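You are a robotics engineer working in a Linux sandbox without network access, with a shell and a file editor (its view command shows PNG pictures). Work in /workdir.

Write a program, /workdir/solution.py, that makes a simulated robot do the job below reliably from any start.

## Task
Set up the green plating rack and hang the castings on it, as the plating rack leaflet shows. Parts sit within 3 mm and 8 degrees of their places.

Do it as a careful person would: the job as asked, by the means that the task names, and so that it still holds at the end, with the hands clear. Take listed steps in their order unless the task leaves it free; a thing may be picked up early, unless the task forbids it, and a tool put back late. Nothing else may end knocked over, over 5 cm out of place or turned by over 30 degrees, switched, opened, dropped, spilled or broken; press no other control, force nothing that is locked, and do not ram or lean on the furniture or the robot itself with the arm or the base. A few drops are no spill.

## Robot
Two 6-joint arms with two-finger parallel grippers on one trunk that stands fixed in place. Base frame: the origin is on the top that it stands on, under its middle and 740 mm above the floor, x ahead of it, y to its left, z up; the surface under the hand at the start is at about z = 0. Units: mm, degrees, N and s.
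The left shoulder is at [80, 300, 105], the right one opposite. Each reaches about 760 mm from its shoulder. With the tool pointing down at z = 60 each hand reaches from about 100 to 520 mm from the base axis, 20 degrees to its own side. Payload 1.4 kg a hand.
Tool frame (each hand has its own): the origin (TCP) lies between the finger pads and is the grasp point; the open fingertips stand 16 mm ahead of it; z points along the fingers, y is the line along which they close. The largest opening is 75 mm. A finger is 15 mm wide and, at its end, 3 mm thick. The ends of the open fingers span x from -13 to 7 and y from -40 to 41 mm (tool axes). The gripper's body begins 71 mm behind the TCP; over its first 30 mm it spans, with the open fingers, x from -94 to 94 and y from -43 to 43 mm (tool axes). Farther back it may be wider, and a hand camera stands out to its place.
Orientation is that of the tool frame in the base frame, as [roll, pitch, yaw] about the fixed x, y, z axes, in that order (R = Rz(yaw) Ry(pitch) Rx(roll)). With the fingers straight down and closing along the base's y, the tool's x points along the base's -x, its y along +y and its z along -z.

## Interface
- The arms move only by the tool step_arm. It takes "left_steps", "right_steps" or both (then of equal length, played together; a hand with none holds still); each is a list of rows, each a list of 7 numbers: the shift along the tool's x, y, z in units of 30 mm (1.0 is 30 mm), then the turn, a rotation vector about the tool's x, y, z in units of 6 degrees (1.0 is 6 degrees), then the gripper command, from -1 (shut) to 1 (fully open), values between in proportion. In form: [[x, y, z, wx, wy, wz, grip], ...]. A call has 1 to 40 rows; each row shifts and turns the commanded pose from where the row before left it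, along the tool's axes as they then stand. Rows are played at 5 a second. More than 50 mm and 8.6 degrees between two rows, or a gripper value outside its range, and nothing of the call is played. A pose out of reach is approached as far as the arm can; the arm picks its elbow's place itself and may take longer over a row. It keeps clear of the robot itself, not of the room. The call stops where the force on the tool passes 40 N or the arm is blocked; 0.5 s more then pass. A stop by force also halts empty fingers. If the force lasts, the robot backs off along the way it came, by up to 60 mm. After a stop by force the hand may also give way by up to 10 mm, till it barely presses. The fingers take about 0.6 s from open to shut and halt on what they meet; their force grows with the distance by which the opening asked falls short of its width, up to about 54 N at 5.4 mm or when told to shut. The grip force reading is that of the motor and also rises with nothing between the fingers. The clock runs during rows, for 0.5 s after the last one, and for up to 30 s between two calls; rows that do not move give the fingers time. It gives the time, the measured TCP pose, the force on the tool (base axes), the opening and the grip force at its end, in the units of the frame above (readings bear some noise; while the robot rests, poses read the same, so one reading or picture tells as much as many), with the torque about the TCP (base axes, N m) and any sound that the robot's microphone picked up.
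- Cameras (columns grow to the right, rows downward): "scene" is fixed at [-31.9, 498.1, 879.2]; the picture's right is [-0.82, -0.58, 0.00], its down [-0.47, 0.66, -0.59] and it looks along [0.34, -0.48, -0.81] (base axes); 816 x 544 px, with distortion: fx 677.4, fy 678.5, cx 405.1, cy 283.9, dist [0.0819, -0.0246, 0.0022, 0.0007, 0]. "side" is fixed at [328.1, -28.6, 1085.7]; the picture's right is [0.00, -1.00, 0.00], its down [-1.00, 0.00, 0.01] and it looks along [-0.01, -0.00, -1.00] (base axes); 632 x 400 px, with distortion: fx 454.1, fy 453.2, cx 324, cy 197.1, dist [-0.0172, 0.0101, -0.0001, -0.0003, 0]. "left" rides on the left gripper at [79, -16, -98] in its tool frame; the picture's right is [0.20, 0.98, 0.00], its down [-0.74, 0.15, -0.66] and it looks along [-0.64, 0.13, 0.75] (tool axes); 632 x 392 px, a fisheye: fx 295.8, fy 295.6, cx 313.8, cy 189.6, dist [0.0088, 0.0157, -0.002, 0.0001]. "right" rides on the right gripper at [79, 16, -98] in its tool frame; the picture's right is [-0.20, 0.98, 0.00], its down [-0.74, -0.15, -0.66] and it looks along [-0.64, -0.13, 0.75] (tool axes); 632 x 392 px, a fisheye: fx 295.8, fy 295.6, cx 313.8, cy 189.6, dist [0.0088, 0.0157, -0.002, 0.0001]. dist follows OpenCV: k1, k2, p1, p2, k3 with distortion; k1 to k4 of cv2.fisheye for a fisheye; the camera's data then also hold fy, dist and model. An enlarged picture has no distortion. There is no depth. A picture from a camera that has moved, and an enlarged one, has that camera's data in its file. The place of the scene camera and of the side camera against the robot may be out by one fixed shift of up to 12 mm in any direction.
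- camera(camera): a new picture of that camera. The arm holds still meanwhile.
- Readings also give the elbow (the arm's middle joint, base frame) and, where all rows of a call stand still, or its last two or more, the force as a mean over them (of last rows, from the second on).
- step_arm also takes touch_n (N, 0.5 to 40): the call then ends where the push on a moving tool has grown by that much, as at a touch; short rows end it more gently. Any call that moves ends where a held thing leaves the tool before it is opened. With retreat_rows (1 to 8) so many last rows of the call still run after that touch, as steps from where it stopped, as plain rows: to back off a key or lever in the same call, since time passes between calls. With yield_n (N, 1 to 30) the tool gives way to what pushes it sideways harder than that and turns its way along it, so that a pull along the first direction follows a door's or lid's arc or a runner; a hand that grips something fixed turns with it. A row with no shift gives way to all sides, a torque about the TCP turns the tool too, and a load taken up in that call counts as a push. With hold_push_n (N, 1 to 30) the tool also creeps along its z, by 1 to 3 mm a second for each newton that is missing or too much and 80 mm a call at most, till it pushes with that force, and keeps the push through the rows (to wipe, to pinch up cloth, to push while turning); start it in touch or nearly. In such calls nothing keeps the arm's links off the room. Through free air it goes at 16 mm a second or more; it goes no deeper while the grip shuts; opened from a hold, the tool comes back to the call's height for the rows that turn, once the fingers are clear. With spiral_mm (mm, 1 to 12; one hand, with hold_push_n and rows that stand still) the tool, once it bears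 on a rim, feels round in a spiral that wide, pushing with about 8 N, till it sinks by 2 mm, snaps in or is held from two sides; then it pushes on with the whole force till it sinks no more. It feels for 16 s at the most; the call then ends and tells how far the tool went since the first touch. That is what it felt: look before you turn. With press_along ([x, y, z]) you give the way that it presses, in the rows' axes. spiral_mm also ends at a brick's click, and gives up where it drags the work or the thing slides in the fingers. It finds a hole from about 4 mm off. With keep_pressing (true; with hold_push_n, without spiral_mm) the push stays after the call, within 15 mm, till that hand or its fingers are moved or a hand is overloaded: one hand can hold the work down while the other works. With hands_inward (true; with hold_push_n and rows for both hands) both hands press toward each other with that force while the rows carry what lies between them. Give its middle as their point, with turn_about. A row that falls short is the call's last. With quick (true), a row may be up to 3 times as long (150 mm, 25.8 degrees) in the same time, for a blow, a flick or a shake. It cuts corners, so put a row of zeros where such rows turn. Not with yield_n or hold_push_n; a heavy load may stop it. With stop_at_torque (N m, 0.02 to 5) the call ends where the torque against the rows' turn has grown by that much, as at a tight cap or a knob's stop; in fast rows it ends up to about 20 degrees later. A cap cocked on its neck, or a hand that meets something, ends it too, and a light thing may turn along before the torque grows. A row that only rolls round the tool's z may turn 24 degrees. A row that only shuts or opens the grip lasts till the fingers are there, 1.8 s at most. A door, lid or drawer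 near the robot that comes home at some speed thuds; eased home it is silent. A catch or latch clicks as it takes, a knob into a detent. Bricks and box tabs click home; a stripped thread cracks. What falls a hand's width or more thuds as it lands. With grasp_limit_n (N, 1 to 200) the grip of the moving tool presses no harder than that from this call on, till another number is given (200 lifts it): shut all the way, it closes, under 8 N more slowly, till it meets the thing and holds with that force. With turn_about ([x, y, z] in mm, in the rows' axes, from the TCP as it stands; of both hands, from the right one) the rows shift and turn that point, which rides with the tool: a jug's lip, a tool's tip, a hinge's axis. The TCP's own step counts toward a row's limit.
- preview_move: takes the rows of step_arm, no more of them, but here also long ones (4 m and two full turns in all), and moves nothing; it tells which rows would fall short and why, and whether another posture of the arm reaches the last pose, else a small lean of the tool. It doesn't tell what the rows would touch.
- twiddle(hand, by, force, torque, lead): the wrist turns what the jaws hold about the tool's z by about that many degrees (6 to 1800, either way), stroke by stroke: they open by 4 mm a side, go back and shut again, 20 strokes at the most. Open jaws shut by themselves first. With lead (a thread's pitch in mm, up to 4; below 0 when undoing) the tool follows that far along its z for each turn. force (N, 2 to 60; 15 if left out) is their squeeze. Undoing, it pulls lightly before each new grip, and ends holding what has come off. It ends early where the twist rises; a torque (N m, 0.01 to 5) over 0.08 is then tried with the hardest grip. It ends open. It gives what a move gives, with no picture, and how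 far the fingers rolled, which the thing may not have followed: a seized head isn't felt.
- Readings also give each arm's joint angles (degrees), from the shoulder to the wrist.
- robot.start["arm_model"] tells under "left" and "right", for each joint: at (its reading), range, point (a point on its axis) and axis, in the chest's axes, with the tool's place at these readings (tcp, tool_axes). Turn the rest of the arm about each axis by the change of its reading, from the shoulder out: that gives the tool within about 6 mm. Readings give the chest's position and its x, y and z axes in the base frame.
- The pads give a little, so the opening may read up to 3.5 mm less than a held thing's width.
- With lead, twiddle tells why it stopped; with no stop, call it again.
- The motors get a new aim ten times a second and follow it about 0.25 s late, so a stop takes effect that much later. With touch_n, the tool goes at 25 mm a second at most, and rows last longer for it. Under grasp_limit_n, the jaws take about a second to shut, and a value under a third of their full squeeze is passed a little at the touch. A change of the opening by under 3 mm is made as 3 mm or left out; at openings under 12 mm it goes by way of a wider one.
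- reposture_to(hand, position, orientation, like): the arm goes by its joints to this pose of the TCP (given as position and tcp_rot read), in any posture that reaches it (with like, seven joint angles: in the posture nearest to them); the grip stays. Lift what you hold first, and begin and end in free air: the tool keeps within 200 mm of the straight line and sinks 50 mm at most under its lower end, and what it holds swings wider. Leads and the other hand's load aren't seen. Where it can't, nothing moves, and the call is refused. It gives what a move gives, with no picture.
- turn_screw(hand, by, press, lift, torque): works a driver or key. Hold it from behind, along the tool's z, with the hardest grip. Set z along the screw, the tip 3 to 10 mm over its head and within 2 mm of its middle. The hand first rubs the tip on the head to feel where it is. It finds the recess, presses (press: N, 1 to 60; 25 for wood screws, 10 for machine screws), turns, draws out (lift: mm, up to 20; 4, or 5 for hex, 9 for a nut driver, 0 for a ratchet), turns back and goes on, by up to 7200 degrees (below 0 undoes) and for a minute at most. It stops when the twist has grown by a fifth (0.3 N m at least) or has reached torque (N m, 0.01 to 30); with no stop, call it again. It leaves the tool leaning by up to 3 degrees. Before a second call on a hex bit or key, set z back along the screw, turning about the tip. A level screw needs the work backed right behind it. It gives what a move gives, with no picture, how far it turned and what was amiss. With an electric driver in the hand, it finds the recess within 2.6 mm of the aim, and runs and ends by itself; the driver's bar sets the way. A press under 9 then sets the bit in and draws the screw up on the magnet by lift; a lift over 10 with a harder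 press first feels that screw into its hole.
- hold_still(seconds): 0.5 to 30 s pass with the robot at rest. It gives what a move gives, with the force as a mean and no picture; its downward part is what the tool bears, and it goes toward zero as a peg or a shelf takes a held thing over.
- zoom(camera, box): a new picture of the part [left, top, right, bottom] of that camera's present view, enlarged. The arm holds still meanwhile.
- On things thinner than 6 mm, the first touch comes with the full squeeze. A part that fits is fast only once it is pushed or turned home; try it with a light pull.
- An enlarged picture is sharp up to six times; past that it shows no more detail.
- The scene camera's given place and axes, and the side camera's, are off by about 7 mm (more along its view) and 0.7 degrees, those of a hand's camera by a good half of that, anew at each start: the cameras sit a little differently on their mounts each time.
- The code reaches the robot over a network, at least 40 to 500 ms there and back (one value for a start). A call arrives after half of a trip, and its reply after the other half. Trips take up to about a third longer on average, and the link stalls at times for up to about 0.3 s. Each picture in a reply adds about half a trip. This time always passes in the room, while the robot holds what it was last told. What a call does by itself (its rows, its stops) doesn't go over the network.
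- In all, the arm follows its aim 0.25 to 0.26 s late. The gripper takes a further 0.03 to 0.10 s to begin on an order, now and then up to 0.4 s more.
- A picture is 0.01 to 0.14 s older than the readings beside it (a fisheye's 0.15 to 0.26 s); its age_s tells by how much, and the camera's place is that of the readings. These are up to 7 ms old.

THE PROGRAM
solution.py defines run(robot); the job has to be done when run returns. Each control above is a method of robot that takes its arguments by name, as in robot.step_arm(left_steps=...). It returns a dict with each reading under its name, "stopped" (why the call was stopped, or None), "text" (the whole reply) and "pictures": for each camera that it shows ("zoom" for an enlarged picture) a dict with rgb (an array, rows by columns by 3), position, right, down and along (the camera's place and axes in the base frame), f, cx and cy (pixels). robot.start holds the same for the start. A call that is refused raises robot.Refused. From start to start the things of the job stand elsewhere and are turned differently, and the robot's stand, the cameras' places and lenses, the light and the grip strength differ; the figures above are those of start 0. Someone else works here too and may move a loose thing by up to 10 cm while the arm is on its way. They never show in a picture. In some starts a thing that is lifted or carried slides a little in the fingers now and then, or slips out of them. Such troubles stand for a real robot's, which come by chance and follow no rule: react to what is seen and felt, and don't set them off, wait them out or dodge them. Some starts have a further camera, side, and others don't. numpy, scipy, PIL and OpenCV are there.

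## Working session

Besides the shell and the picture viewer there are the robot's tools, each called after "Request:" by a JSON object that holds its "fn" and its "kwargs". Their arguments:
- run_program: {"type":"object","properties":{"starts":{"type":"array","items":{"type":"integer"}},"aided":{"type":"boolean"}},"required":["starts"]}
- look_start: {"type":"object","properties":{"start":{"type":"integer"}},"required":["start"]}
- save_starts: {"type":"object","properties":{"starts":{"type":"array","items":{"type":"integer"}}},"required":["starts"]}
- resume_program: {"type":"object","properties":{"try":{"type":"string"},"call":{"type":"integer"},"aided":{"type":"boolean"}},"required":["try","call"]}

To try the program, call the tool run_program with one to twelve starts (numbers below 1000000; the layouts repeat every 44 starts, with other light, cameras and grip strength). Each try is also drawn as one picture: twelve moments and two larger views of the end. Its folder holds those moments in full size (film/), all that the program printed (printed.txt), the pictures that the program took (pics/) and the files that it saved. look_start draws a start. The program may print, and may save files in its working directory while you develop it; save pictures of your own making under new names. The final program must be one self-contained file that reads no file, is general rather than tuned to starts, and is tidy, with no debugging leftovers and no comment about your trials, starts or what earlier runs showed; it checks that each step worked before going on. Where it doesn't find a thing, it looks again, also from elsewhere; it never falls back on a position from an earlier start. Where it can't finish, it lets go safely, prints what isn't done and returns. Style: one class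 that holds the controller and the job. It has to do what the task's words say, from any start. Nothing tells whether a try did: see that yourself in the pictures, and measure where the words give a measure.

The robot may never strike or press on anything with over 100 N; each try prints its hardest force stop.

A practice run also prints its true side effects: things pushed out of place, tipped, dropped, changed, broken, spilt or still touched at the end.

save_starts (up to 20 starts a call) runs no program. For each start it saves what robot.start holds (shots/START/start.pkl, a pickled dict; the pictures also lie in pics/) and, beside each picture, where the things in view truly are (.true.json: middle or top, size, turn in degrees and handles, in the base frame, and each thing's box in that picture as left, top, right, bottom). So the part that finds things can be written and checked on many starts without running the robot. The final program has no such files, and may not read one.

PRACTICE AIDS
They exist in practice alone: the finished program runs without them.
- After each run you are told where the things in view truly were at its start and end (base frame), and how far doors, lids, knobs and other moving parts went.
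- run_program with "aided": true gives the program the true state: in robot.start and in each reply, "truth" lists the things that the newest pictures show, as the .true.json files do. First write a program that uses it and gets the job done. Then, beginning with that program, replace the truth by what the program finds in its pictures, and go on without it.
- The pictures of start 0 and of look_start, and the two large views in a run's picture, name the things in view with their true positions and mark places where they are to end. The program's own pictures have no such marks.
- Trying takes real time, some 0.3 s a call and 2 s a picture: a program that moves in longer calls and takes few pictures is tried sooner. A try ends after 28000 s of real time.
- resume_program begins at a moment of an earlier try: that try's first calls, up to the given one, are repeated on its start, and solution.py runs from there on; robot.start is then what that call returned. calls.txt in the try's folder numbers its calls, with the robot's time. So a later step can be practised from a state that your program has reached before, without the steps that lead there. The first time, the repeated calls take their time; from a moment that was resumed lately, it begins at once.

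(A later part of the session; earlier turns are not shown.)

Request:
{"fn": "run_program", "kwargs": {"starts": [42,43], "aided": true}}

```text
start 42: the program ran to its end; ended at 406 s after 173 calls; force stops 0; side effects: none; picture: runs/052_start42/film.png
truly, at the start (base frame, mm): plating rack frame middle [381.0, 78.0, 108.0], turned -90.0 degrees; pronged bar middle [337.0, 258.0, 9.0], turned 7.0 degrees; pronged bar middle [369.0, 325.0, 9.0], turned 0.0 degrees; pronged bar middle [448.0, 393.0, 9.0], turned 8.0 degrees; cast ring middle [138.0, -159.0, 12.0], turned -41.0 degrees; cast ring middle [196.0, -235.0, 12.0], turned -156.0 degrees; cast ring middle [159.0, -9.0, 12.0], turned -161.0 degrees; cast ring middle [427.0, -335.0, 12.0], turned 31.0 degrees; cast medium hoop middle [290.0, -147.0, 20.0], turned -90.0 degrees; cast medium hoop middle [330.0, -147.0, 20.0], turned -90.0 degrees; cast medium hoop middle [370.0, -147.0, 20.0], turned -90.0 degrees; cast medium hoop middle [410.0, -147.0, 20.0], turned -90.0 degrees; cast large hoop middle [290.0, -91.0, 23.0], turned -90.0 degrees; cast large hoop middle [330.0, -91.0, 23.0], turned -90.0 degrees; cast large hoop middle [370.0, -91.0, 23.0], turned -90.0 degrees; cast large hoop middle [410.0, -91.0, 23.0], turned -90.0 degrees
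truly, at the end (base frame, mm): plating rack frame middle [381.0, 78.0, 108.0], turned -90.0 degrees; pronged bar middle [309.0, 79.0, 71.0], turned -90.0 degrees; pronged bar middle [355.0, 79.0, 121.0], turned -90.0 degrees; pronged bar middle [399.0, 78.0, 171.0], turned -90.0 degrees; cast ring middle [138.0, -159.0, 12.0], turned -41.0 degrees; cast ring middle [196.0, -235.0, 12.0], turned -156.0 degrees; cast ring middle [159.0, -9.0, 12.0], turned -161.0 degrees; cast ring middle [427.0, -335.0, 12.0], turned 31.0 degrees; cast medium hoop middle [290.0, -147.0, 20.0], turned -90.0 degrees; cast medium hoop middle [330.0, -147.0, 20.0], turned -90.0 degrees; cast medium hoop middle [370.0, -147.0, 20.0], turned -90.0 degrees; cast medium hoop middle [410.0, -147.0, 20.0], turned -90.0 degrees; cast large hoop middle [290.0, -91.0, 23.0], turned -90.0 degrees; cast large hoop middle [330.0, -91.0, 23.0], turned -90.0 degrees; cast large hoop middle [370.0, -91.0, 23.0], turned -90.0 degrees; cast large hoop middle [410.0, -91.0, 23.0], turned -90.0 degrees
b1.0/1 b0.5/2 b1.2/1 r- r- r- r- m- m- m- m- l- l- l- l- h- h-

start 43: the program ran to its end; ended at 493 s after 201 calls; force stops 0; side effects: none; picture: runs/052_start43/film.png
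truly, at the start (base frame, mm): plating rack frame middle [393.0, -143.0, 108.0], turned -89.0 degrees; pronged bar middle [350.0, 14.0, 9.0], turned 0.0 degrees; pronged bar middle [332.0, 63.0, 9.0], turned 2.0 degrees; pronged bar middle [252.0, 138.0, 9.0], turned 3.0 degrees; cast ring middle [479.0, -437.0, 12.0], turned 157.0 degrees; cast ring middle [119.0, -430.0, 12.0], turned -15.0 degrees; cast ring middle [305.0, -549.0, 12.0], turned 171.0 degrees; cast ring middle [207.0, -487.0, 12.0], turned 95.0 degrees; cast medium hoop middle [296.0, -441.0, 20.0], turned -89.0 degrees; cast medium hoop middle [336.0, -440.0, 20.0], turned -89.0 degrees; cast medium hoop middle [376.0, -439.0, 20.0], turned -89.0 degrees; cast medium hoop middle [416.0, -438.0, 20.0], turned -89.0 degrees; cast large hoop middle [295.0, -385.0, 23.0], turned -89.0 degrees; cast large hoop middle [335.0, -384.0, 23.0], turned -89.0 degrees; cast large hoop middle [374.0, -383.0, 23.0], turned -89.0 degrees; cast large hoop middle [414.0, -382.0, 23.0], turned -89.0 degrees
truly, at the end (base frame, mm): plating rack frame middle [411.0, -219.0, 108.0], turned -90.0 degrees; pronged bar middle [430.0, -218.0, 171.0], turned -90.0 degrees; pronged bar middle [339.0, -218.0, 71.0], turned -90.0 degrees; pronged bar middle [384.0, -218.0, 121.0], turned -90.0 degrees; cast ring middle [479.0, -437.0, 12.0], turned 157.0 degrees; cast ring middle [119.0, -430.0, 12.0], turned -15.0 degrees; cast ring middle [305.0, -549.0, 12.0], turned 171.0 degrees; cast ring middle [207.0, -487.0, 12.0], turned 95.0 degrees; cast medium hoop middle [296.0, -441.0, 20.0], turned -89.0 degrees; cast medium hoop middle [336.0, -440.0, 20.0], turned -89.0 degrees; cast medium hoop middle [376.0,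 -439.0, 20.0], turned -89.0 degrees; cast medium hoop middle [416.0, -438.0, 20.0], turned -89.0 degrees; cast large hoop middle [295.0, -385.0, 23.0], turned -89.0 degrees; cast large hoop middle [335.0, -384.0, 23.0], turned -89.0 degrees; cast large hoop middle [374.0, -383.0, 23.0], turned -89.0 degrees; cast large hoop middle [414.0, -382.0, 23.0], turned -89.0 degrees
b0.5/1 b0.5/2 b0.9/1 r- r- r- r- m- m- m- m- l- l- l- l- h- h-
```

```bash
cd /workdir && for s in 42 43; do echo == $s; grep -E "PRINT|RACK MOVED|-> (left|right)|BLOCKED|leant|TOUCH|stopped" runs/052_start$s/log.txt | sed -E 's/ [0-9]+s\/[0-9]+\]/]/; s/ +/ /g; s/sight_part//; s/\.0\b//g' | cut -c1-150; done; grep -B8 -A3 "RACK MOVED" runs/052_start43/log.txt | cut -c1-130 | head -30
```

```text
== 42
[59] -> left [346. 261. 9.] grasp [ -0. 62. 13. 120. 120. -15.] via False 4.2
[86] -> left [382. 327. 9.] grasp [ -0. 64. 13. 114. 114. -24.] via False 5.3
[112] -> left [461. 392. 9.] grasp [ -0. 23. 13. 98. 98. -45.] via False 11
[122] text step_arm ['stopped in row 12 (left hand): the held thing left the tool; the commanded pose is now the measured one']
[122] !! travel the left arm stopped: stopped in row 12 (left hand): the held thing left the tool; the commanded pose is now the measured one
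[122] !! seat_part the left arm stopped: stopped in row 12 (left hand): the held thing left the tool; the commanded pose is now the measured one
[122] PRINT the left arm stopped: stopped in row 12 (left hand): the held thing left the tool; the commanded pose is now the measured one 
[140] -> left [475. 361. 9.] grasp [ -0. 23. 13. 98. 98. -45.] via False 11.2
== 43
[37] !! RACK MOVED [411, -219, 108] -90 0
[71] -> right [329. 65. 9.] grasp [ 0. 59. 14. 126. 126. -2.] via False 5.5
[100] -> left [245. 141. 9.] grasp [ 0. 5. 12. 116. -116. 21.] via (array([170., 120., 9.]), -90) 11.6
[115] TOUCH 0.1 [ 1.4 1.4 0.4 -0.2 0.4 -0.2] F [0.4, -0.1, 2.4]
[118] -> right [168. 122. 9.] grasp [ 0. 52. 13. -121. -121. -13.] via False 8.2
[152] -> left [348. 15. 9.] grasp [ -0. 62. 13. 120. 120. -15.] via (array([215., 0., 3.]), 60) 28.9
[166] TOUCH 0.4 [-0.2 -1.1 0.4 0.3 -0.1 0.2] F [0.2, 1.8, 3.8]
[169] -> right [215. -2. 3.] grasp [-14. 55. 0. 69. 69. 69.] via False 14.2
[32 76s/62]   rack [ 396.63 -133.91    1.73] trim [ 0.09  0.07  0.   -0.03  0.04  0.02]
[32 76s/62] travel right
[34 84s/68]   fit#13 sight_rack green v18right sc 0.90 n477 [-0.14 -0.64 -0.72  0.08  0.22  0.03]
[34 84s/68]   rack [ 396.51 -134.3     1.74] trim [-0.12 -0.   -0.02  0.03 -0.01 -0.02]
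[34 84s/68] travel right
[36 89s/71]   fit#14 sight_rack green v19right sc 0.96 n539 [ 1.82 -0.62  0.98  0.22 -0.16 -0.07]
[36 89s/71]   rack [ 398.09 -133.06    1.94] trim [-0.15  0.48 -0.08 -0.05 -0.01 -0.11]
[36 89s/71] travel right
[37 96s/74] !! RACK MOVED [411.0, -219.0, 108.0] -90.0 0
[37 96s/75] travel left
[38 102s/78] travel right
[40 105s/80]   fit#15 gauged_view green v20scene sc 0.12 n646 [ 0.41 -2.83 14.25 -0.06 -0.44 -0.51]
```

```bash
cd /workdir && cat > a54.py <<'EOF'
from v import *
D=load('52.43');j=job(D);R=frame(398,-133,rz=2)
ms=[m for m in D['mv'] if m[0]=='drive'][:17]
for m in ms[-6:]:
    a=j.arms[m[1]=='right'];P=[m[2],*m[4]];g=min(gap_to(SHAPES['frame'],R,j.body_balls(a,q,j.tool_pose(a,q),75,0),200) for x,y in zip(P,P[1:]) for q in np.linspace(x,y,30))
    print(m[1],m[2].round(),m[4][-1].round(),'least gap %.0f'%g)
EOF
python3 a54.py
```

```text
right [ 58. -13. 106.  74.  42.  50.] [  5. -17.  94.  80. -41.  74.] least gap 134
right [  5. -17.  94.  80. -41.  75.] [  5. -13. 108.  78. -23. -73.] least gap 63
right [  6. -13. 109.  78. -23. -72.] [ 59. -19.  98.  78.  36. -25.] least gap 62
right [ 59. -19.  98.  79.  36. -24.] [-16. -25. 110.  80.   0.   0.] least gap 136
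left [-12. -25. 110.  80.   0.   0.] [30.  5. 70. 80.  0.  0.] least gap 200
right [-16. -25. 110.  80.   0.   0.] [ 15. -25. 110.  80.   0.   0.] least gap 139
```

```bash
cd /workdir; python3 wrap.py; ./mk.sh; python3 chk.py; cat sm.sh lg.sh
```

```text
2521 solution.py
undefined set() unused set()
{'setback'} unused {'_'}
#!/bin/bash
./lg.sh $1 | grep -E "TOUCH|PRINT|text|BLOCKED|take_out|look_closer|shift_cast|turn_hook|Error|via \(|MOVED" | grep -v '!! [a-z]' | sed -E 's/ F \[.*//; s/^\[[0-9]+\] REVIEW (.)[a-z ]*/\1/; s/PRINT //; s/ hoop//; s/grasp.*via/via/; s/ degrees//; s/the arm would meet//; s/ yaw / y/; s/ TRUE (.*) [-0-9.]+\]/ T\1]/; s/array//' | grep -v "arm stopped" | cut -c1-${2:-110} | awk '{printf "%s; ",$0}' | cut -c1-${3:-2500}; echo
#!/bin/bash
# compact log of a run
grep -vE "head pan, tilt: [^a-z]*\]$|text [a-z_]+ \['stops so far[^']*'\]$" /workdir/runs/$(printf %03d ${1%.*})_start$([[ $1 == *.* ]] && echo ${1#*.} || echo '*')/log.txt | sed -E "s/'stops so far[^']*', //; s/; the commanded pose is now the measured one//; s/ \(the readings are from after the stop\)//; s/hand out of reach, approached as far as the arm can//; s/\[ +/[/g; s/ +\]/]/g; s/ +/ /g; s/([ \[-])0\./\1./g; s/([0-9])\. /\1 /g; s/-?\. /0 /g; s/ [0-9]+s\/[0-9]+\]/]/; s/ v[0-9]+(left|right)//; s/sight_//; s/ sc / /; s/text step_arm/text/"
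```

Request:
{"fn": "run_program", "kwargs": {"starts": [88,89,91,93,94,96,98,99,100,101,103,104], "aided": true}}

```text
start 88: the program ran to its end; ended at 1230 s after 581 calls; force stops 0; side effects: none; picture: runs/053_start88/film.png
truly, at the start (base frame, mm): plating rack frame middle [393.0, 29.0, 108.0], turned -92.0 degrees; pronged bar middle [368.0, 214.0, 9.0], turned -4.0 degrees; pronged bar middle [418.0, 280.0, 9.0], turned 1.0 degrees; pronged bar middle [398.0, 354.0, 9.0], turned -5.0 degrees; cast ring middle [273.0, -87.0, 12.0], turned 178.0 degrees; cast ring middle [163.0, 4.0, 12.0], turned -35.0 degrees; cast ring middle [355.0, -337.0, 12.0], turned 143.0 degrees; cast ring middle [269.0, 26.0, 12.0], turned 91.0 degrees; cast medium hoop middle [329.0, -228.0, 20.0], turned -83.0 degrees; cast medium hoop middle [368.0, -223.0, 20.0], turned -83.0 degrees; cast medium hoop middle [408.0, -218.0, 20.0], turned -83.0 degrees; cast medium hoop middle [448.0, -213.0, 20.0], turned -83.0 degrees; cast large hoop middle [322.0, -172.0, 23.0], turned -83.0 degrees; cast large hoop middle [361.0, -167.0, 23.0], turned -83.0 degrees; cast large hoop middle [401.0, -162.0, 23.0], turned -83.0 degrees; cast large hoop middle [441.0, -157.0, 23.0], turned -83.0 degrees
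truly, at the end (base frame, mm): plating rack frame middle [393.0, 29.0, 108.0], turned -92.0 degrees; pronged bar middle [322.0, 33.0, 71.0], turned -92.0 degrees; pronged bar middle [367.0, 31.0, 121.0], turned -92.0 degrees; pronged bar middle [412.0, 29.0, 171.0], turned -92.0 degrees; cast ring middle [409.0, 3.0, 155.0], turned 87.0 degrees; cast ring middle [413.0, 107.0, 155.0], turned 88.0 degrees; cast ring middle [408.0, -49.0, 155.0], turned 87.0 degrees; cast ring middle [412.0, 55.0, 155.0], turned 88.0 degrees; cast medium hoop middle [366.0, 109.0, 101.0], turned -92.0 degrees; cast medium hoop middle [366.0, 57.0, 101.0], turned -92.0 degrees; cast medium hoop middle [364.0, 5.0, 101.0], turned -92.0 degrees; cast medium hoop middle [362.0, -47.0, 101.0], turned -93.0 degrees; cast large hoop middle [322.0, 111.0, 48.0], turned -91.0 degrees; cast large hoop middle [316.0, -45.0, 48.0], turned -94.0 degrees; cast large hoop middle [322.0, 59.0, 48.0], turned -93.0 degrees; cast large hoop middle [319.0, 7.0, 48.0], turned -92.0 degrees
b0.8/0 b0.5/1 b0.3/1 r1.0/1 r1.0/1 r0.3/1 r1.9/1 m2.0/1 m0.8/1 m0.8/1 m0.7/1 l1.0/2 l0.6/2 l1.0/1 l0.9/1 h1.5/3 h1.4/2

start 89: the program ran to its end; ended at 1681 s after 724 calls; force stops 0; side effects: none; picture: runs/053_start89/film.png
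truly, at the start (base frame, mm): plating rack frame middle [357.0, 56.0, 108.0], turned -92.0 degrees; pronged bar middle [350.0, 214.0, 9.0], turned 0.0 degrees; pronged bar middle [399.0, 303.0, 9.0], turned 11.0 degrees; pronged bar middle [416.0, 377.0, 9.0], turned 178.0 degrees; cast ring middle [161.0, 54.0, 12.0], turned -50.0 degrees; cast ring middle [223.0, -71.0, 12.0], turned -62.0 degrees; cast ring middle [167.0, -28.0, 12.0], turned 166.0 degrees; cast ring middle [92.0, -121.0, 12.0], turned -67.0 degrees; cast medium hoop middle [290.0, -227.0, 20.0], turned -91.0 degrees; cast medium hoop middle [330.0, -228.0, 20.0], turned -91.0 degrees; cast medium hoop middle [370.0, -229.0, 20.0], turned -91.0 degrees; cast medium hoop middle [410.0, -230.0, 20.0], turned -91.0 degrees; cast large hoop middle [292.0, -171.0, 23.0], turned -91.0 degrees; cast large hoop middle [332.0, -172.0, 23.0], turned -91.0 degrees; cast large hoop middle [372.0, -173.0, 23.0], turned -91.0 degrees; cast large hoop middle [412.0, -174.0, 23.0], turned -91.0 degrees
truly, at the end (base frame, mm): plating rack frame middle [357.0, 56.0, 108.0], turned -92.0 degrees; pronged bar middle [331.0, 58.0, 121.0], turned -92.0 degrees; pronged bar middle [286.0, 59.0, 71.0], turned -92.0 degrees; pronged bar middle [376.0, 56.0, 171.0], turned -92.0 degrees; cast ring middle [371.0, -21.0, 155.0], turned 89.0 degrees; cast ring middle [373.0, 30.0, 155.0], turned -92.0 degrees; cast ring middle [376.0, 135.0, 155.0], turned -92.0 degrees; cast ring middle [374.0, 82.0, 155.0], turned 88.0 degrees; cast medium hoop middle [329.0, 84.0, 101.0], turned -92.0 degrees; cast medium hoop middle [332.0, 136.0, 101.0], turned -92.0 degrees; cast medium hoop middle [329.0, 32.0, 101.0],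 turned -91.0 degrees; cast medium hoop middle [327.0, -20.0, 102.0], turned -92.0 degrees; cast large hoop middle [286.0, 137.0, 48.0], turned -91.0 degrees; cast large hoop middle [282.0, -19.0, 48.0], turned -93.0 degrees; cast large hoop middle [284.0, 85.0, 48.0], turned -91.0 degrees; cast large hoop middle [284.0, 34.0, 48.0], turned -92.0 degrees
b0.7/1 b0.3/1 b0.7/2 r1.2/1 r0.9/1 r0.7/1 r1.1/1 m0.9/2 m1.6/1 m1.4/1 m1.1/1 l1.1/2 l0.8/2 l0.6/2 l1.5/2 h1.4/3 h1.4/1

start 91: the program ran to its end; ended at 1472 s after 699 calls; force stops 0; side effects: none; picture: runs/053_start91/film.png
truly, at the start (base frame, mm): plating rack frame middle [330.0, 107.0, 108.0], turned -91.0 degrees; pronged bar middle [233.0, 267.0, 9.0], turned 1.0 degrees; pronged bar middle [328.0, 318.0, 9.0], turned 0.0 degrees; pronged bar middle [363.0, 376.0, 9.0], turned 7.0 degrees; cast ring middle [347.0, -239.0, 12.0], turned -121.0 degrees; cast ring middle [418.0, -107.0, 12.0], turned -85.0 degrees; cast ring middle [106.0, -70.0, 12.0], turned -178.0 degrees; cast ring middle [108.0, 48.0, 12.0], turned -13.0 degrees; cast medium hoop middle [246.0, -121.0, 20.0], turned -93.0 degrees; cast medium hoop middle [286.0, -123.0, 20.0], turned -93.0 degrees; cast medium hoop middle [326.0, -125.0, 20.0], turned -93.0 degrees; cast medium hoop middle [366.0, -127.0, 20.0], turned -93.0 degrees; cast large hoop middle [249.0, -65.0, 23.0], turned -93.0 degrees; cast large hoop middle [289.0, -67.0, 23.0], turned -93.0 degrees; cast large hoop middle [329.0, -69.0, 23.0], turned -93.0 degrees; cast large hoop middle [369.0, -71.0, 23.0], turned -93.0 degrees
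truly, at the end (base frame, mm): plating rack frame middle [330.0, 107.0, 108.0], turned -91.0 degrees; pronged bar middle [349.0, 107.0, 171.0], turned -91.0 degrees; pronged bar middle [304.0, 107.0, 121.0], turned -91.0 degrees; pronged bar middle [259.0, 108.0, 71.0], turned -91.0 degrees; cast ring middle [348.0, 81.0, 155.0], turned -90.0 degrees; cast ring middle [346.0, 29.0, 155.0], turned -91.0 degrees; cast ring middle [347.0, 133.0, 155.0], turned -90.0 degrees; cast ring middle [348.0, 185.0, 155.0], turned 90.0 degrees; cast medium hoop middle [303.0, 185.0, 101.0], turned -90.0 degrees; cast medium hoop middle [302.0, 133.0, 101.0], turned -91.0 degrees; cast medium hoop middle [303.0, 82.0, 101.0], turned -92.0 degrees; cast medium hoop middle [301.0, 29.0, 101.0], turned -91.0 degrees; cast large hoop middle [258.0, 186.0, 48.0], turned -88.0 degrees; cast large hoop middle [257.0, 30.0, 48.0], turned -93.0 degrees; cast large hoop middle [258.0, 135.0, 49.0], turned 91.0 degrees; cast large hoop middle [258.0, 83.0, 49.0], turned 88.0 degrees
b0.9/1 b0.1/1 b0.7/2 r0.3/2 r0.7/1 r1.0/1 r0.2/1 m0.1/1 m0.4/1 m0.7/1 m0.3/1 l0.6/2 l1.1/2 l1.0/2 l1.7/2 h1.4/3 h1.2/2

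start 93: the program ran to its end; ended at 1543 s after 652 calls; force stops 0; side effects: none; picture: runs/053_start93/film.png
truly, at the start (base frame, mm): plating rack frame middle [367.0, 85.0, 108.0], turned -92.0 degrees; pronged bar middle [393.0, 256.0, 9.0], turned -175.0 degrees; pronged bar middle [263.0, 324.0, 9.0], turned 2.0 degrees; pronged bar middle [450.0, 404.0, 9.0], turned 174.0 degrees; cast ring middle [239.0, -228.0, 12.0], turned -157.0 degrees; cast ring middle [461.0, -271.0, 12.0], turned 84.0 degrees; cast ring middle [429.0, -308.0, 12.0], turned -90.0 degrees; cast ring middle [291.0, -256.0, 12.0], turned -158.0 degrees; cast medium hoop middle [301.0, -145.0, 20.0], turned -91.0 degrees; cast medium hoop middle [341.0, -146.0, 20.0], turned -91.0 degrees; cast medium hoop middle [381.0, -147.0, 20.0], turned -91.0 degrees; cast medium hoop middle [421.0, -148.0, 20.0], turned -91.0 degrees; cast large hoop middle [302.0, -89.0, 23.0], turned -91.0 degrees; cast large hoop middle [342.0, -90.0, 23.0], turned -91.0 degrees; cast large hoop middle [382.0, -91.0, 23.0], turned -91.0 degrees; cast large hoop middle [422.0, -92.0, 23.0], turned -91.0 degrees
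truly, at the end (base frame, mm): plating rack frame middle [367.0, 85.0, 108.0], turned -92.0 degrees; pronged bar middle [385.0, 85.0, 171.0], turned -92.0 degrees; pronged bar middle [295.0, 88.0, 71.0], turned -92.0 degrees; pronged bar middle [340.0, 87.0, 121.0], turned -92.0 degrees; cast ring middle [386.0, 163.0, 155.0], turned -92.0 degrees; cast ring middle [382.0, 7.0, 155.0], turned 88.0 degrees; cast ring middle [382.0, 58.0, 155.0], turned -92.0 degrees; cast ring middle [384.0, 110.0, 155.0], turned -92.0 degrees; cast medium hoop middle [342.0, 165.0, 101.0], turned -92.0 degrees; cast medium hoop middle [340.0, 113.0, 101.0], turned -92.0 degrees; cast medium hoop middle [338.0, 61.0, 101.0], turned -92.0 degrees; cast medium hoop middle [337.0, 9.0, 101.0], turned -93.0 degrees; cast large hoop middle [296.0, 166.0, 48.0], turned -90.0 degrees; cast large hoop middle [295.0, 114.0, 48.0], turned -91.0 degrees; cast large hoop middle [293.0, 62.0, 49.0], turned -95.0 degrees; cast large hoop middle [291.0, 11.0, 48.0], turned -93.0 degrees
b0.8/1 b0.4/1 b0.3/1 r0.7/0 r0.4/0 r0.2/1 r0.4/1 m1.2/1 m0.9/1 m0.8/1 m0.9/1 l0.6/2 l1.4/2 l0.8/2 l0.7/2 h1.6/3 h1.4/2

start 94: the program ran to its end; ended at 1258 s after 605 calls; force stops 0; side effects: none; picture: runs/053_start94/film.png
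truly, at the start (base frame, mm): plating rack frame middle [390.0, 90.0, 108.0], turned -90.0 degrees; pronged bar middle [379.0, 252.0, 9.0], turned 0.0 degrees; pronged bar middle [363.0, 362.0, 9.0], turned 0.0 degrees; pronged bar middle [320.0, 304.0, 9.0], turned 2.0 degrees; cast ring middle [453.0, -151.0, 12.0], turned 83.0 degrees; cast ring middle [171.0, 29.0, 12.0], turned -8.0 degrees; cast ring middle [446.0, -272.0, 12.0], turned -62.0 degrees; cast ring middle [406.0, -313.0, 12.0], turned -71.0 degrees; cast medium hoop middle [290.0, -147.0, 20.0], turned -90.0 degrees; cast medium hoop middle [330.0, -147.0, 20.0], turned -90.0 degrees; cast medium hoop middle [370.0, -147.0, 20.0], turned -90.0 degrees; cast medium hoop middle [410.0, -147.0, 20.0], turned -90.0 degrees; cast large hoop middle [290.0, -91.0, 23.0], turned -90.0 degrees; cast large hoop middle [330.0, -91.0, 23.0], turned -90.0 degrees; cast large hoop middle [370.0, -91.0, 23.0], turned -90.0 degrees; cast large hoop middle [410.0, -91.0, 23.0], turned -90.0 degrees
truly, at the end (base frame, mm): plating rack frame middle [390.0, 90.0, 108.0], turned -90.0 degrees; pronged bar middle [364.0, 91.0, 121.0], turned -90.0 degrees; pronged bar middle [319.0, 91.0, 71.0], turned -90.0 degrees; pronged bar middle [409.0, 91.0, 171.0], turned -90.0 degrees; cast ring middle [407.0, 13.0, 155.0], turned 90.0 degrees; cast ring middle [407.0, 169.0, 155.0], turned 89.0 degrees; cast ring middle [406.0, 65.0, 155.0], turned -87.0 degrees; cast ring middle [407.0, 117.0, 155.0], turned -89.0 degrees; cast medium hoop middle [362.0, 169.0, 102.0], turned -90.0 degrees; cast medium hoop middle [362.0, 117.0, 101.0], turned -90.0 degrees; cast medium hoop middle [363.0, 65.0, 101.0], turned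 -90.0 degrees; cast medium hoop middle [363.0, 13.0, 102.0], turned -90.0 degrees; cast large hoop middle [317.0, 168.0, 48.0], turned -89.0 degrees; cast large hoop middle [317.0, 12.0, 48.0], turned -91.0 degrees; cast large hoop middle [316.0, 117.0, 48.0], turned -90.0 degrees; cast large hoop middle [317.0, 65.0, 48.0], turned -90.0 degrees
b0.7/1 b0.5/1 b0.5/1 r1.2/1 r0.8/0 r0.6/1 r0.9/1 m0.9/1 m0.5/1 m1.2/1 m1.3/1 l0.5/2 l0.7/2 l1.2/1 l1.2/1 h1.5/2 h1.4/3

start 96: the program ran to its end; ended at 1418 s after 621 calls; force stops 0; side effects: none; picture: runs/053_start96/film.png
truly, at the start (base frame, mm): plating rack frame middle [317.0, 92.0, 108.0], turned -92.0 degrees; pronged bar middle [293.0, 255.0, 9.0], turned 1.0 degrees; pronged bar middle [330.0, 316.0, 9.0], turned -2.0 degrees; pronged bar middle [276.0, 420.0, 9.0], turned 3.0 degrees; cast ring middle [415.0, -324.0, 12.0], turned 6.0 degrees; cast ring middle [312.0, -290.0, 12.0], turned -78.0 degrees; cast ring middle [204.0, -144.0, 12.0], turned 9.0 degrees; cast ring middle [139.0, -192.0, 12.0], turned 98.0 degrees; cast medium hoop middle [260.0, -164.0, 20.0], turned -89.0 degrees; cast medium hoop middle [300.0, -163.0, 20.0], turned -89.0 degrees; cast medium hoop middle [340.0, -162.0, 20.0], turned -89.0 degrees; cast medium hoop middle [380.0, -161.0, 20.0], turned -89.0 degrees; cast large hoop middle [259.0, -108.0, 23.0], turned -89.0 degrees; cast large hoop middle [299.0, -107.0, 23.0], turned -89.0 degrees; cast large hoop middle [339.0, -106.0, 23.0], turned -89.0 degrees; cast large hoop middle [379.0, -105.0, 23.0], turned -89.0 degrees
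truly, at the end (base frame, mm): plating rack frame middle [317.0, 92.0, 108.0], turned -92.0 degrees; pronged bar middle [291.0, 94.0, 121.0], turned -92.0 degrees; pronged bar middle [246.0, 96.0, 71.0], turned -92.0 degrees; pronged bar middle [336.0, 92.0, 171.0], turned -92.0 degrees; cast ring middle [334.0, 66.0, 155.0], turned 86.0 degrees; cast ring middle [334.0, 118.0, 155.0], turned -93.0 degrees; cast ring middle [336.0, 170.0, 155.0], turned 88.0 degrees; cast ring middle [331.0, 14.0, 155.0], turned -93.0 degrees; cast medium hoop middle [286.0, 16.0, 101.0], turned 88.0 degrees; cast medium hoop middle [292.0, 172.0, 101.0], turned -91.0 degrees; cast medium hoop middle [289.0, 120.0, 101.0], turned -92.0 degrees; cast medium hoop middle [288.0, 68.0, 101.0], turned -92.0 degrees; cast large hoop middle [247.0, 173.0, 49.0], turned -91.0 degrees; cast large hoop middle [241.0, 18.0, 48.0], turned -93.0 degrees; cast large hoop middle [245.0, 122.0, 48.0], turned -92.0 degrees; cast large hoop middle [243.0, 69.0, 48.0], turned -92.0 degrees
b1.2/1 b0.1/1 b0.6/1 r0.3/1 r0.4/2 r0.8/1 r0.4/2 m0.7/1 m0.8/1 m0.9/1 m1.2/1 l0.6/2 l1.1/2 l1.5/1 l1.0/1 h1.6/3 h1.3/2

start 98: the program ran to its end; ended at 1496 s after 654 calls; force stops 0; side effects: none; picture: runs/053_start98/film.png
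truly, at the start (base frame, mm): plating rack frame middle [350.0, 65.0, 108.0], turned -90.0 degrees; pronged bar middle [302.0, 224.0, 9.0], turned -1.0 degrees; pronged bar middle [350.0, 270.0, 9.0], turned 0.0 degrees; pronged bar middle [313.0, 334.0, 9.0], turned 8.0 degrees; cast ring middle [120.0, -165.0, 12.0], turned 135.0 degrees; cast ring middle [246.0, -258.0, 12.0], turned -162.0 degrees; cast ring middle [220.0, -101.0, 12.0], turned -114.0 degrees; cast ring middle [325.0, -290.0, 12.0], turned 76.0 degrees; cast medium hoop middle [332.0, -159.0, 20.0], turned -98.0 degrees; cast medium hoop middle [371.0, -165.0, 20.0], turned -98.0 degrees; cast medium hoop middle [411.0, -170.0, 20.0], turned -98.0 degrees; cast medium hoop middle [451.0, -176.0, 20.0], turned -98.0 degrees; cast large hoop middle [340.0, -104.0, 23.0], turned -98.0 degrees; cast large hoop middle [379.0, -109.0, 23.0], turned -98.0 degrees; cast large hoop middle [419.0, -115.0, 23.0], turned -98.0 degrees; cast large hoop middle [458.0, -120.0, 23.0], turned -98.0 degrees
truly, at the end (base frame, mm): plating rack frame middle [350.0, 65.0, 108.0], turned -90.0 degrees; pronged bar middle [324.0, 66.0, 121.0], turned -90.0 degrees; pronged bar middle [279.0, 66.0, 71.0], turned -90.0 degrees; pronged bar middle [369.0, 65.0, 171.0], turned -90.0 degrees; cast ring middle [367.0, 143.0, 155.0], turned -91.0 degrees; cast ring middle [366.0, -13.0, 155.0], turned -91.0 degrees; cast ring middle [367.0, 91.0, 155.0], turned -90.0 degrees; cast ring middle [367.0, 40.0, 155.0], turned 91.0 degrees; cast medium hoop middle [324.0, 144.0, 102.0], turned -90.0 degrees; cast medium hoop middle [322.0, 92.0, 101.0], turned -90.0 degrees; cast medium hoop middle [322.0, 40.0, 101.0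], turned -90.0 degrees; cast medium hoop middle [322.0, -12.0, 101.0], turned -90.0 degrees; cast large hoop middle [278.0, 92.0, 49.0], turned 90.0 degrees; cast large hoop middle [276.0, 40.0, 49.0], turned -90.0 degrees; cast large hoop middle [276.0, 144.0, 48.0], turned -90.0 degrees; cast large hoop middle [277.0, -12.0, 48.0], turned -91.0 degrees
b0.6/1 b0.6/1 b1.7/3 r0.6/2 r0.9/1 r0.9/2 r1.0/1 m1.6/1 m0.8/1 m0.8/1 m0.9/1 l1.7/1 l1.0/1 l0.9/1 l1.0/2 h1.4/3 h0.9/1

start 99: the program ran to its end; ended at 1457 s after 774 calls; force stops 0; side effects: none; picture: runs/053_start99/film.png
truly, at the start (base frame, mm): plating rack frame middle [402.0, -64.0, 108.0], turned -88.0 degrees; pronged bar middle [349.0, 115.0, 9.0], turned 1.0 degrees; pronged bar middle [467.0, 212.0, 9.0], turned -174.0 degrees; pronged bar middle [89.0, 45.0, 9.0], turned -86.0 degrees; cast ring middle [470.0, -285.0, 12.0], turned -72.0 degrees; cast ring middle [219.0, -293.0, 12.0], turned 35.0 degrees; cast ring middle [469.0, -395.0, 12.0], turned 149.0 degrees; cast ring middle [397.0, -413.0, 12.0], turned -117.0 degrees; cast medium hoop middle [283.0, -288.0, 20.0], turned -91.0 degrees; cast medium hoop middle [323.0, -289.0, 20.0], turned -91.0 degrees; cast medium hoop middle [363.0, -289.0, 20.0], turned -91.0 degrees; cast medium hoop middle [403.0, -290.0, 20.0], turned -91.0 degrees; cast large hoop middle [285.0, -232.0, 23.0], turned -91.0 degrees; cast large hoop middle [325.0, -233.0, 23.0], turned -91.0 degrees; cast large hoop middle [365.0, -233.0, 23.0], turned -91.0 degrees; cast large hoop middle [405.0, -234.0, 23.0], turned -91.0 degrees
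truly, at the end (base frame, mm): plating rack frame middle [402.0, -64.0, 108.0], turned -88.0 degrees; pronged bar middle [331.0, -65.0, 71.0], turned -88.0 degrees; pronged bar middle [376.0, -65.0, 121.0], turned -88.0 degrees; pronged bar middle [302.0, -18.0, 6.0], turned -89.0 degrees; cast ring middle [470.0, -285.0, 12.0], turned -72.0 degrees; cast ring middle [219.0, -293.0, 12.0], turned 35.0 degrees; cast ring middle [469.0, -395.0, 12.0], turned 149.0 degrees; cast ring middle [397.0, -413.0, 12.0], turned -117.0 degrees; cast medium hoop middle [375.0, -143.0, 101.0], turned 96.0 degrees; cast medium hoop middle [375.0, -91.0, 102.0], turned -90.0 degrees; cast medium hoop middle [371.0, 13.0, 101.0], turned -87.0 degrees; cast medium hoop middle [373.0, -39.0, 101.0], turned -89.0 degrees; cast large hoop middle [331.0, -143.0, 49.0], turned -90.0 degrees; cast large hoop middle [327.0, 13.0, 48.0], turned -87.0 degrees; cast large hoop middle [328.0, -39.0, 48.0], turned 91.0 degrees; cast large hoop middle [329.0, -90.0, 48.0], turned 92.0 degrees
b0.9/1 b1.0/1 b- r- r- r- r- m1.1/1 m1.1/1 m1.1/2 m1.6/2 l0.7/1 l1.1/2 l0.8/2 l1.9/1 h1.4/3 h1.6/3

start 100: the program ran to its end; ended at 1490 s after 680 calls; force stops 0; side effects: none; picture: runs/053_start100/film.png
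truly, at the start (base frame, mm): plating rack frame middle [340.0, -10.0, 108.0], turned -90.0 degrees; pronged bar middle [251.0, 165.0, 9.0], turned 4.0 degrees; pronged bar middle [299.0, 219.0, 9.0], turned 0.0 degrees; pronged bar middle [420.0, 299.0, 9.0], turned -13.0 degrees; cast ring middle [224.0, -49.0, 12.0], turned -112.0 degrees; cast ring middle [207.0, -123.0, 12.0], turned -80.0 degrees; cast ring middle [169.0, -315.0, 12.0], turned -114.0 degrees; cast ring middle [421.0, -342.0, 12.0], turned 68.0 degrees; cast medium hoop middle [240.0, -247.0, 20.0], turned -90.0 degrees; cast medium hoop middle [280.0, -247.0, 20.0], turned -90.0 degrees; cast medium hoop middle [320.0, -247.0, 20.0], turned -90.0 degrees; cast medium hoop middle [360.0, -247.0, 20.0], turned -90.0 degrees; cast large hoop middle [240.0, -191.0, 23.0], turned -90.0 degrees; cast large hoop middle [280.0, -191.0, 23.0], turned -90.0 degrees; cast large hoop middle [320.0, -191.0, 23.0], turned -90.0 degrees; cast large hoop middle [360.0, -191.0, 23.0], turned -90.0 degrees
truly, at the end (base frame, mm): plating rack frame middle [340.0, -10.0, 108.0], turned -90.0 degrees; pronged bar middle [269.0, -9.0, 71.0], turned -90.0 degrees; pronged bar middle [314.0, -9.0, 121.0], turned -90.0 degrees; pronged bar middle [359.0, -9.0, 171.0], turned -90.0 degrees; cast ring middle [357.0, 16.0, 155.0], turned -90.0 degrees; cast ring middle [357.0, 69.0, 155.0], turned -90.0 degrees; cast ring middle [358.0, -87.0, 155.0], turned -90.0 degrees; cast ring middle [357.0, -35.0, 155.0], turned 90.0 degrees; cast medium hoop middle [312.0, -35.0, 101.0], turned -92.0 degrees; cast medium hoop middle [312.0, -87.0, 101.0], turned -92.0 degrees; cast medium hoop middle [313.0, 69.0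, 102.0], turned -88.0 degrees; cast medium hoop middle [310.0, 17.0, 101.0], turned -90.0 degrees; cast large hoop middle [267.0, -35.0, 49.0], turned 91.0 degrees; cast large hoop middle [268.0, 17.0, 48.0], turned -90.0 degrees; cast large hoop middle [267.0, 69.0, 48.0], turned -88.0 degrees; cast large hoop middle [267.0, -87.0, 48.0], turned -91.0 degrees
b0.9/1 b0.8/1 b0.6/1 r1.0/1 r0.4/1 r0.7/1 r1.4/1 m1.8/2 m1.6/1 m1.1/1 m1.2/1 l0.9/2 l0.9/2 l1.5/2 l0.9/2 h1.4/2 h1.5/2

start 101: the program ran to its end; ended at 1382 s after 632 calls; force stops 0; side effects: none; picture: runs/053_start101/film.png
truly, at the start (base frame, mm): plating rack frame middle [390.0, 40.0, 108.0], turned -90.0 degrees; pronged bar middle [381.0, 210.0, 9.0], turned -4.0 degrees; pronged bar middle [309.0, 270.0, 9.0], turned -1.0 degrees; pronged bar middle [311.0, 342.0, 9.0], turned 9.0 degrees; cast ring middle [379.0, -356.0, 12.0], turned 168.0 degrees; cast ring middle [278.0, 57.0, 12.0], turned -22.0 degrees; cast ring middle [96.0, 10.0, 12.0], turned -81.0 degrees; cast ring middle [303.0, -248.0, 12.0], turned 55.0 degrees; cast medium hoop middle [340.0, -197.0, 20.0], turned -93.0 degrees; cast medium hoop middle [380.0, -199.0, 20.0], turned -93.0 degrees; cast medium hoop middle [420.0, -201.0, 20.0], turned -93.0 degrees; cast medium hoop middle [460.0, -203.0, 20.0], turned -93.0 degrees; cast large hoop middle [342.0, -141.0, 23.0], turned -93.0 degrees; cast large hoop middle [382.0, -143.0, 23.0], turned -93.0 degrees; cast large hoop middle [422.0, -145.0, 23.0], turned -93.0 degrees; cast large hoop middle [462.0, -147.0, 23.0], turned -93.0 degrees
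truly, at the end (base frame, mm): plating rack frame middle [390.0, 40.0, 108.0], turned -90.0 degrees; pronged bar middle [319.0, 41.0, 71.0], turned -90.0 degrees; pronged bar middle [364.0, 41.0, 121.0], turned -90.0 degrees; pronged bar middle [409.0, 40.0, 171.0], turned -90.0 degrees; cast ring middle [407.0, -37.0, 155.0], turned 88.0 degrees; cast ring middle [408.0, 66.0, 155.0], turned -89.0 degrees; cast ring middle [408.0, 118.0, 155.0], turned 91.0 degrees; cast ring middle [407.0, 14.0, 155.0], turned 90.0 degrees; cast medium hoop middle [363.0, 119.0, 102.0], turned -89.0 degrees; cast medium hoop middle [363.0, 67.0, 101.0], turned -90.0 degrees; cast medium hoop middle [363.0, 15.0, 101.0], turned -91.0 degrees; cast medium hoop middle [363.0, -37.0, 101.0], turned -90.0 degrees; cast large hoop middle [315.0, 119.0, 48.0], turned -89.0 degrees; cast large hoop middle [317.0, -37.0, 48.0], turned -92.0 degrees; cast large hoop middle [317.0, 67.0, 48.0], turned -90.0 degrees; cast large hoop middle [317.0, 15.0, 48.0], turned -90.0 degrees
b0.7/1 b0.8/1 b0.9/2 r1.4/1 r2.0/0 r0.3/1 r0.7/3 m1.5/1 m1.5/1 m1.9/0 m1.2/1 l1.6/1 l1.4/2 l0.4/1 l0.8/1 h1.5/2 h1.4/3

start 103: the program ran to its end; ended at 1541 s after 635 calls; force stops 0; side effects: none; picture: runs/053_start103/film.png
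truly, at the start (base frame, mm): plating rack frame middle [390.0, 46.0, 108.0], turned -90.0 degrees; pronged bar middle [391.0, 206.0, 9.0], turned -2.0 degrees; pronged bar middle [374.0, 285.0, 9.0], turned -4.0 degrees; pronged bar middle [512.0, 365.0, 9.0], turned -172.0 degrees; cast ring middle [197.0, -152.0, 12.0], turned 4.0 degrees; cast ring middle [272.0, -12.0, 12.0], turned -139.0 degrees; cast ring middle [372.0, -338.0, 12.0], turned 58.0 degrees; cast ring middle [466.0, -251.0, 12.0], turned -175.0 degrees; cast medium hoop middle [290.0, -197.0, 20.0], turned -90.0 degrees; cast medium hoop middle [330.0, -197.0, 20.0], turned -90.0 degrees; cast medium hoop middle [370.0, -197.0, 20.0], turned -90.0 degrees; cast medium hoop middle [410.0, -197.0, 20.0], turned -90.0 degrees; cast large hoop middle [290.0, -141.0, 23.0], turned -90.0 degrees; cast large hoop middle [330.0, -141.0, 23.0], turned -90.0 degrees; cast large hoop middle [370.0, -141.0, 23.0], turned -90.0 degrees; cast large hoop middle [410.0, -141.0, 23.0], turned -90.0 degrees
truly, at the end (base frame, mm): plating rack frame middle [390.0, 46.0, 108.0], turned -90.0 degrees; pronged bar middle [319.0, 48.0, 71.0], turned -90.0 degrees; pronged bar middle [364.0, 47.0, 121.0], turned -90.0 degrees; pronged bar middle [409.0, 45.0, 171.0], turned -90.0 degrees; cast ring middle [408.0, 124.0, 155.0], turned 90.0 degrees; cast ring middle [407.0, 71.0, 155.0], turned -91.0 degrees; cast ring middle [407.0, 20.0, 155.0], turned 89.0 degrees; cast ring middle [407.0, -33.0, 155.0], turned 89.0 degrees; cast medium hoop middle [363.0, 125.0, 101.0], turned -90.0 degrees; cast medium hoop middle [362.0, 73.0, 101.0], turned -91.0 degrees; cast medium hoop middle [362.0, 21.0, 101.0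], turned -91.0 degrees; cast medium hoop middle [363.0, -31.0, 101.0], turned -90.0 degrees; cast large hoop middle [316.0, 125.0, 48.0], turned -89.0 degrees; cast large hoop middle [318.0, -31.0, 49.0], turned -91.0 degrees; cast large hoop middle [318.0, 73.0, 48.0], turned -90.0 degrees; cast large hoop middle [318.0, 22.0, 48.0], turned -91.0 degrees
b0.8/1 b0.4/1 b0.8/0 r0.8/1 r0.8/1 r0.5/1 r0.7/1 m0.9/1 m0.8/1 m0.8/1 m0.9/1 l1.4/2 l0.8/3 l0.5/2 l1.5/3 h1.5/3 h1.4/2

start 104: the program ran to its end; ended at 2074 s after 906 calls; force stops 0; side effects: none; picture: runs/053_start104/film.png
truly, at the start (base frame, mm): plating rack frame middle [390.0, 40.0, 108.0], turned -90.0 degrees; pronged bar middle [230.0, 204.0, 9.0], turned 0.0 degrees; pronged bar middle [309.0, 288.0, 9.0], turned -1.0 degrees; pronged bar middle [410.0, 351.0, 9.0], turned 172.0 degrees; cast ring middle [160.0, -48.0, 12.0], turned -150.0 degrees; cast ring middle [465.0, -129.0, 12.0], turned 75.0 degrees; cast ring middle [483.0, -225.0, 12.0], turned 118.0 degrees; cast ring middle [315.0, -290.0, 12.0], turned 31.0 degrees; cast medium hoop middle [290.0, -197.0, 20.0], turned -90.0 degrees; cast medium hoop middle [330.0, -197.0, 20.0], turned -90.0 degrees; cast medium hoop middle [370.0, -197.0, 20.0], turned -90.0 degrees; cast medium hoop middle [410.0, -197.0, 20.0], turned -90.0 degrees; cast large hoop middle [290.0, -141.0, 23.0], turned -90.0 degrees; cast large hoop middle [330.0, -141.0, 23.0], turned -90.0 degrees; cast large hoop middle [370.0, -141.0, 23.0], turned -90.0 degrees; cast large hoop middle [410.0, -141.0, 23.0], turned -90.0 degrees
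truly, at the end (base frame, mm): plating rack frame middle [390.0, 40.0, 108.0], turned -90.0 degrees; pronged bar middle [319.0, 41.0, 71.0], turned -90.0 degrees; pronged bar middle [364.0, 41.0, 121.0], turned -90.0 degrees; pronged bar middle [409.0, 41.0, 171.0], turned -90.0 degrees; cast ring middle [407.0, 119.0, 155.0], turned -90.0 degrees; cast ring middle [406.0, -37.0, 155.0], turned -80.0 degrees; cast ring middle [407.0, 15.0, 155.0], turned 90.0 degrees; cast ring middle [406.0, 67.0, 155.0], turned 90.0 degrees; cast medium hoop middle [362.0, 67.0, 101.0], turned -90.0 degrees; cast medium hoop middle [362.0, 119.0, 101.0], turned -89.0 degrees; cast medium hoop middle [362.0, 15.0, 101.0], turned -90.0 degrees; cast medium hoop middle [362.0, -37.0, 101.0], turned -90.0 degrees; cast large hoop middle [317.0, 118.0, 48.0], turned -89.0 degrees; cast large hoop middle [318.0, -37.0, 48.0], turned -92.0 degrees; cast large hoop middle [318.0, 66.0, 49.0], turned -92.0 degrees; cast large hoop middle [317.0, 14.0, 48.0], turned -90.0 degrees
b1.0/1 b1.4/1 b0.9/2 r0.6/1 r1.8/1 r0.7/2 r1.0/1 m0.7/1 m0.9/1 m0.9/1 m0.5/1 l0.4/2 l1.8/1 l1.0/2 l0.4/1 h1.5/5 h1.4/2
```

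```bash
cd /workdir && cat sm.sh w.sh && ./sm.sh 53.99 | head -120
```

```text
#!/bin/bash
./lg.sh $1 | grep -E "TOUCH|PRINT|text|BLOCKED|take_out|look_closer|shift_cast|turn_hook|Error|via \(|MOVED" | grep -v '!! [a-z]' | sed -E 's/ F \[.*//; s/^\[[0-9]+\] REVIEW (.)[a-z ]*/\1/; s/PRINT //; s/ hoop//; s/grasp.*via/via/; s/ degrees//; s/the arm would meet//; s/ yaw / y/; s/ TRUE (.*) [-0-9.]+\]/ T\1]/; s/array//' | grep -v "arm stopped" | cut -c1-${2:-110} | awk '{printf "%s; ",$0}' | cut -c1-${3:-2500}; echo
#!/bin/bash
# w.sh RUN from to [width]
./lg.sh $1 | awk -F'[][]' -v a=$2 -v b=$3 '$2>=a && $2<=b' | grep -v "\] rack \[" | cut -c1-${4:-130}
[87] -> right [99 49 9.] via (([170., ., 9.]), 0) 4.7; [102] TOUCH 1.5 [-1.7 -.2 -1.5 .1 -.5 .1]; [114] text ['stopped in row 13 (right hand): the held thing left the tool']; [151] text ['stopped in row 11 (right hand): the held thing left the tool']; [173] -> left [473 188 9.] via (([395., 120., 9.]), -90) 9.5; [187] TOUCH 2.4 [-1.5 -.7 -2.1 .2 -.3 -.1]; [239] no bar can be taken ; [259] no bar can be taken ; [278] no bar can be taken ; [371] -> right [268 -292 20.] via (([215., -240., 15.]), -120) 10.1; [385] TOUCH -2.1 [.1 -.2 2.2 -.1 -.1 -.1]; [394] something is in the way to the medium ; [495] -> right [351 -242 23.] via (([170., -240., 18.]), 60) 8.9; [507] TOUCH 3.6 [2.3 -.2 -2.9 0 .2 .2]; [538] -> right [391 -244 23.] via (([170., -240., 18.]), 60) 16.6; [551] TOUCH 1.3 [.1 .1 -1.4 -.1 0 .2]; [585] look_closer large; [589] shift_casting large; [607] shift_casting large; [627] -> right [242 -169 6.] via (([170., -160., 6.]), -150) 11.3; [641] TOUCH 1.2 [-.5 .6 -1 -.1 -.1 .]; [665] BLOCKED [-.9 -.3 4.4 .6 -.2 -.5]; [679] turn_hook hook; [695] -> left [224 33 6.] via (([215., 80., 6.]), 120) 9.8; [711] TOUCH 2.8 [.1 .7 -2.8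 -.3 0 -.]; [752] turn_hook hook; [774] not done: a bar is missing from the rack ; [774] not done: a ring is missing from the rack ; [774] not done: a ring is missing from the rack ; [774] not done: a ring is missing from the rack ; [774] not done: a ring is missing from the rack ; 
```

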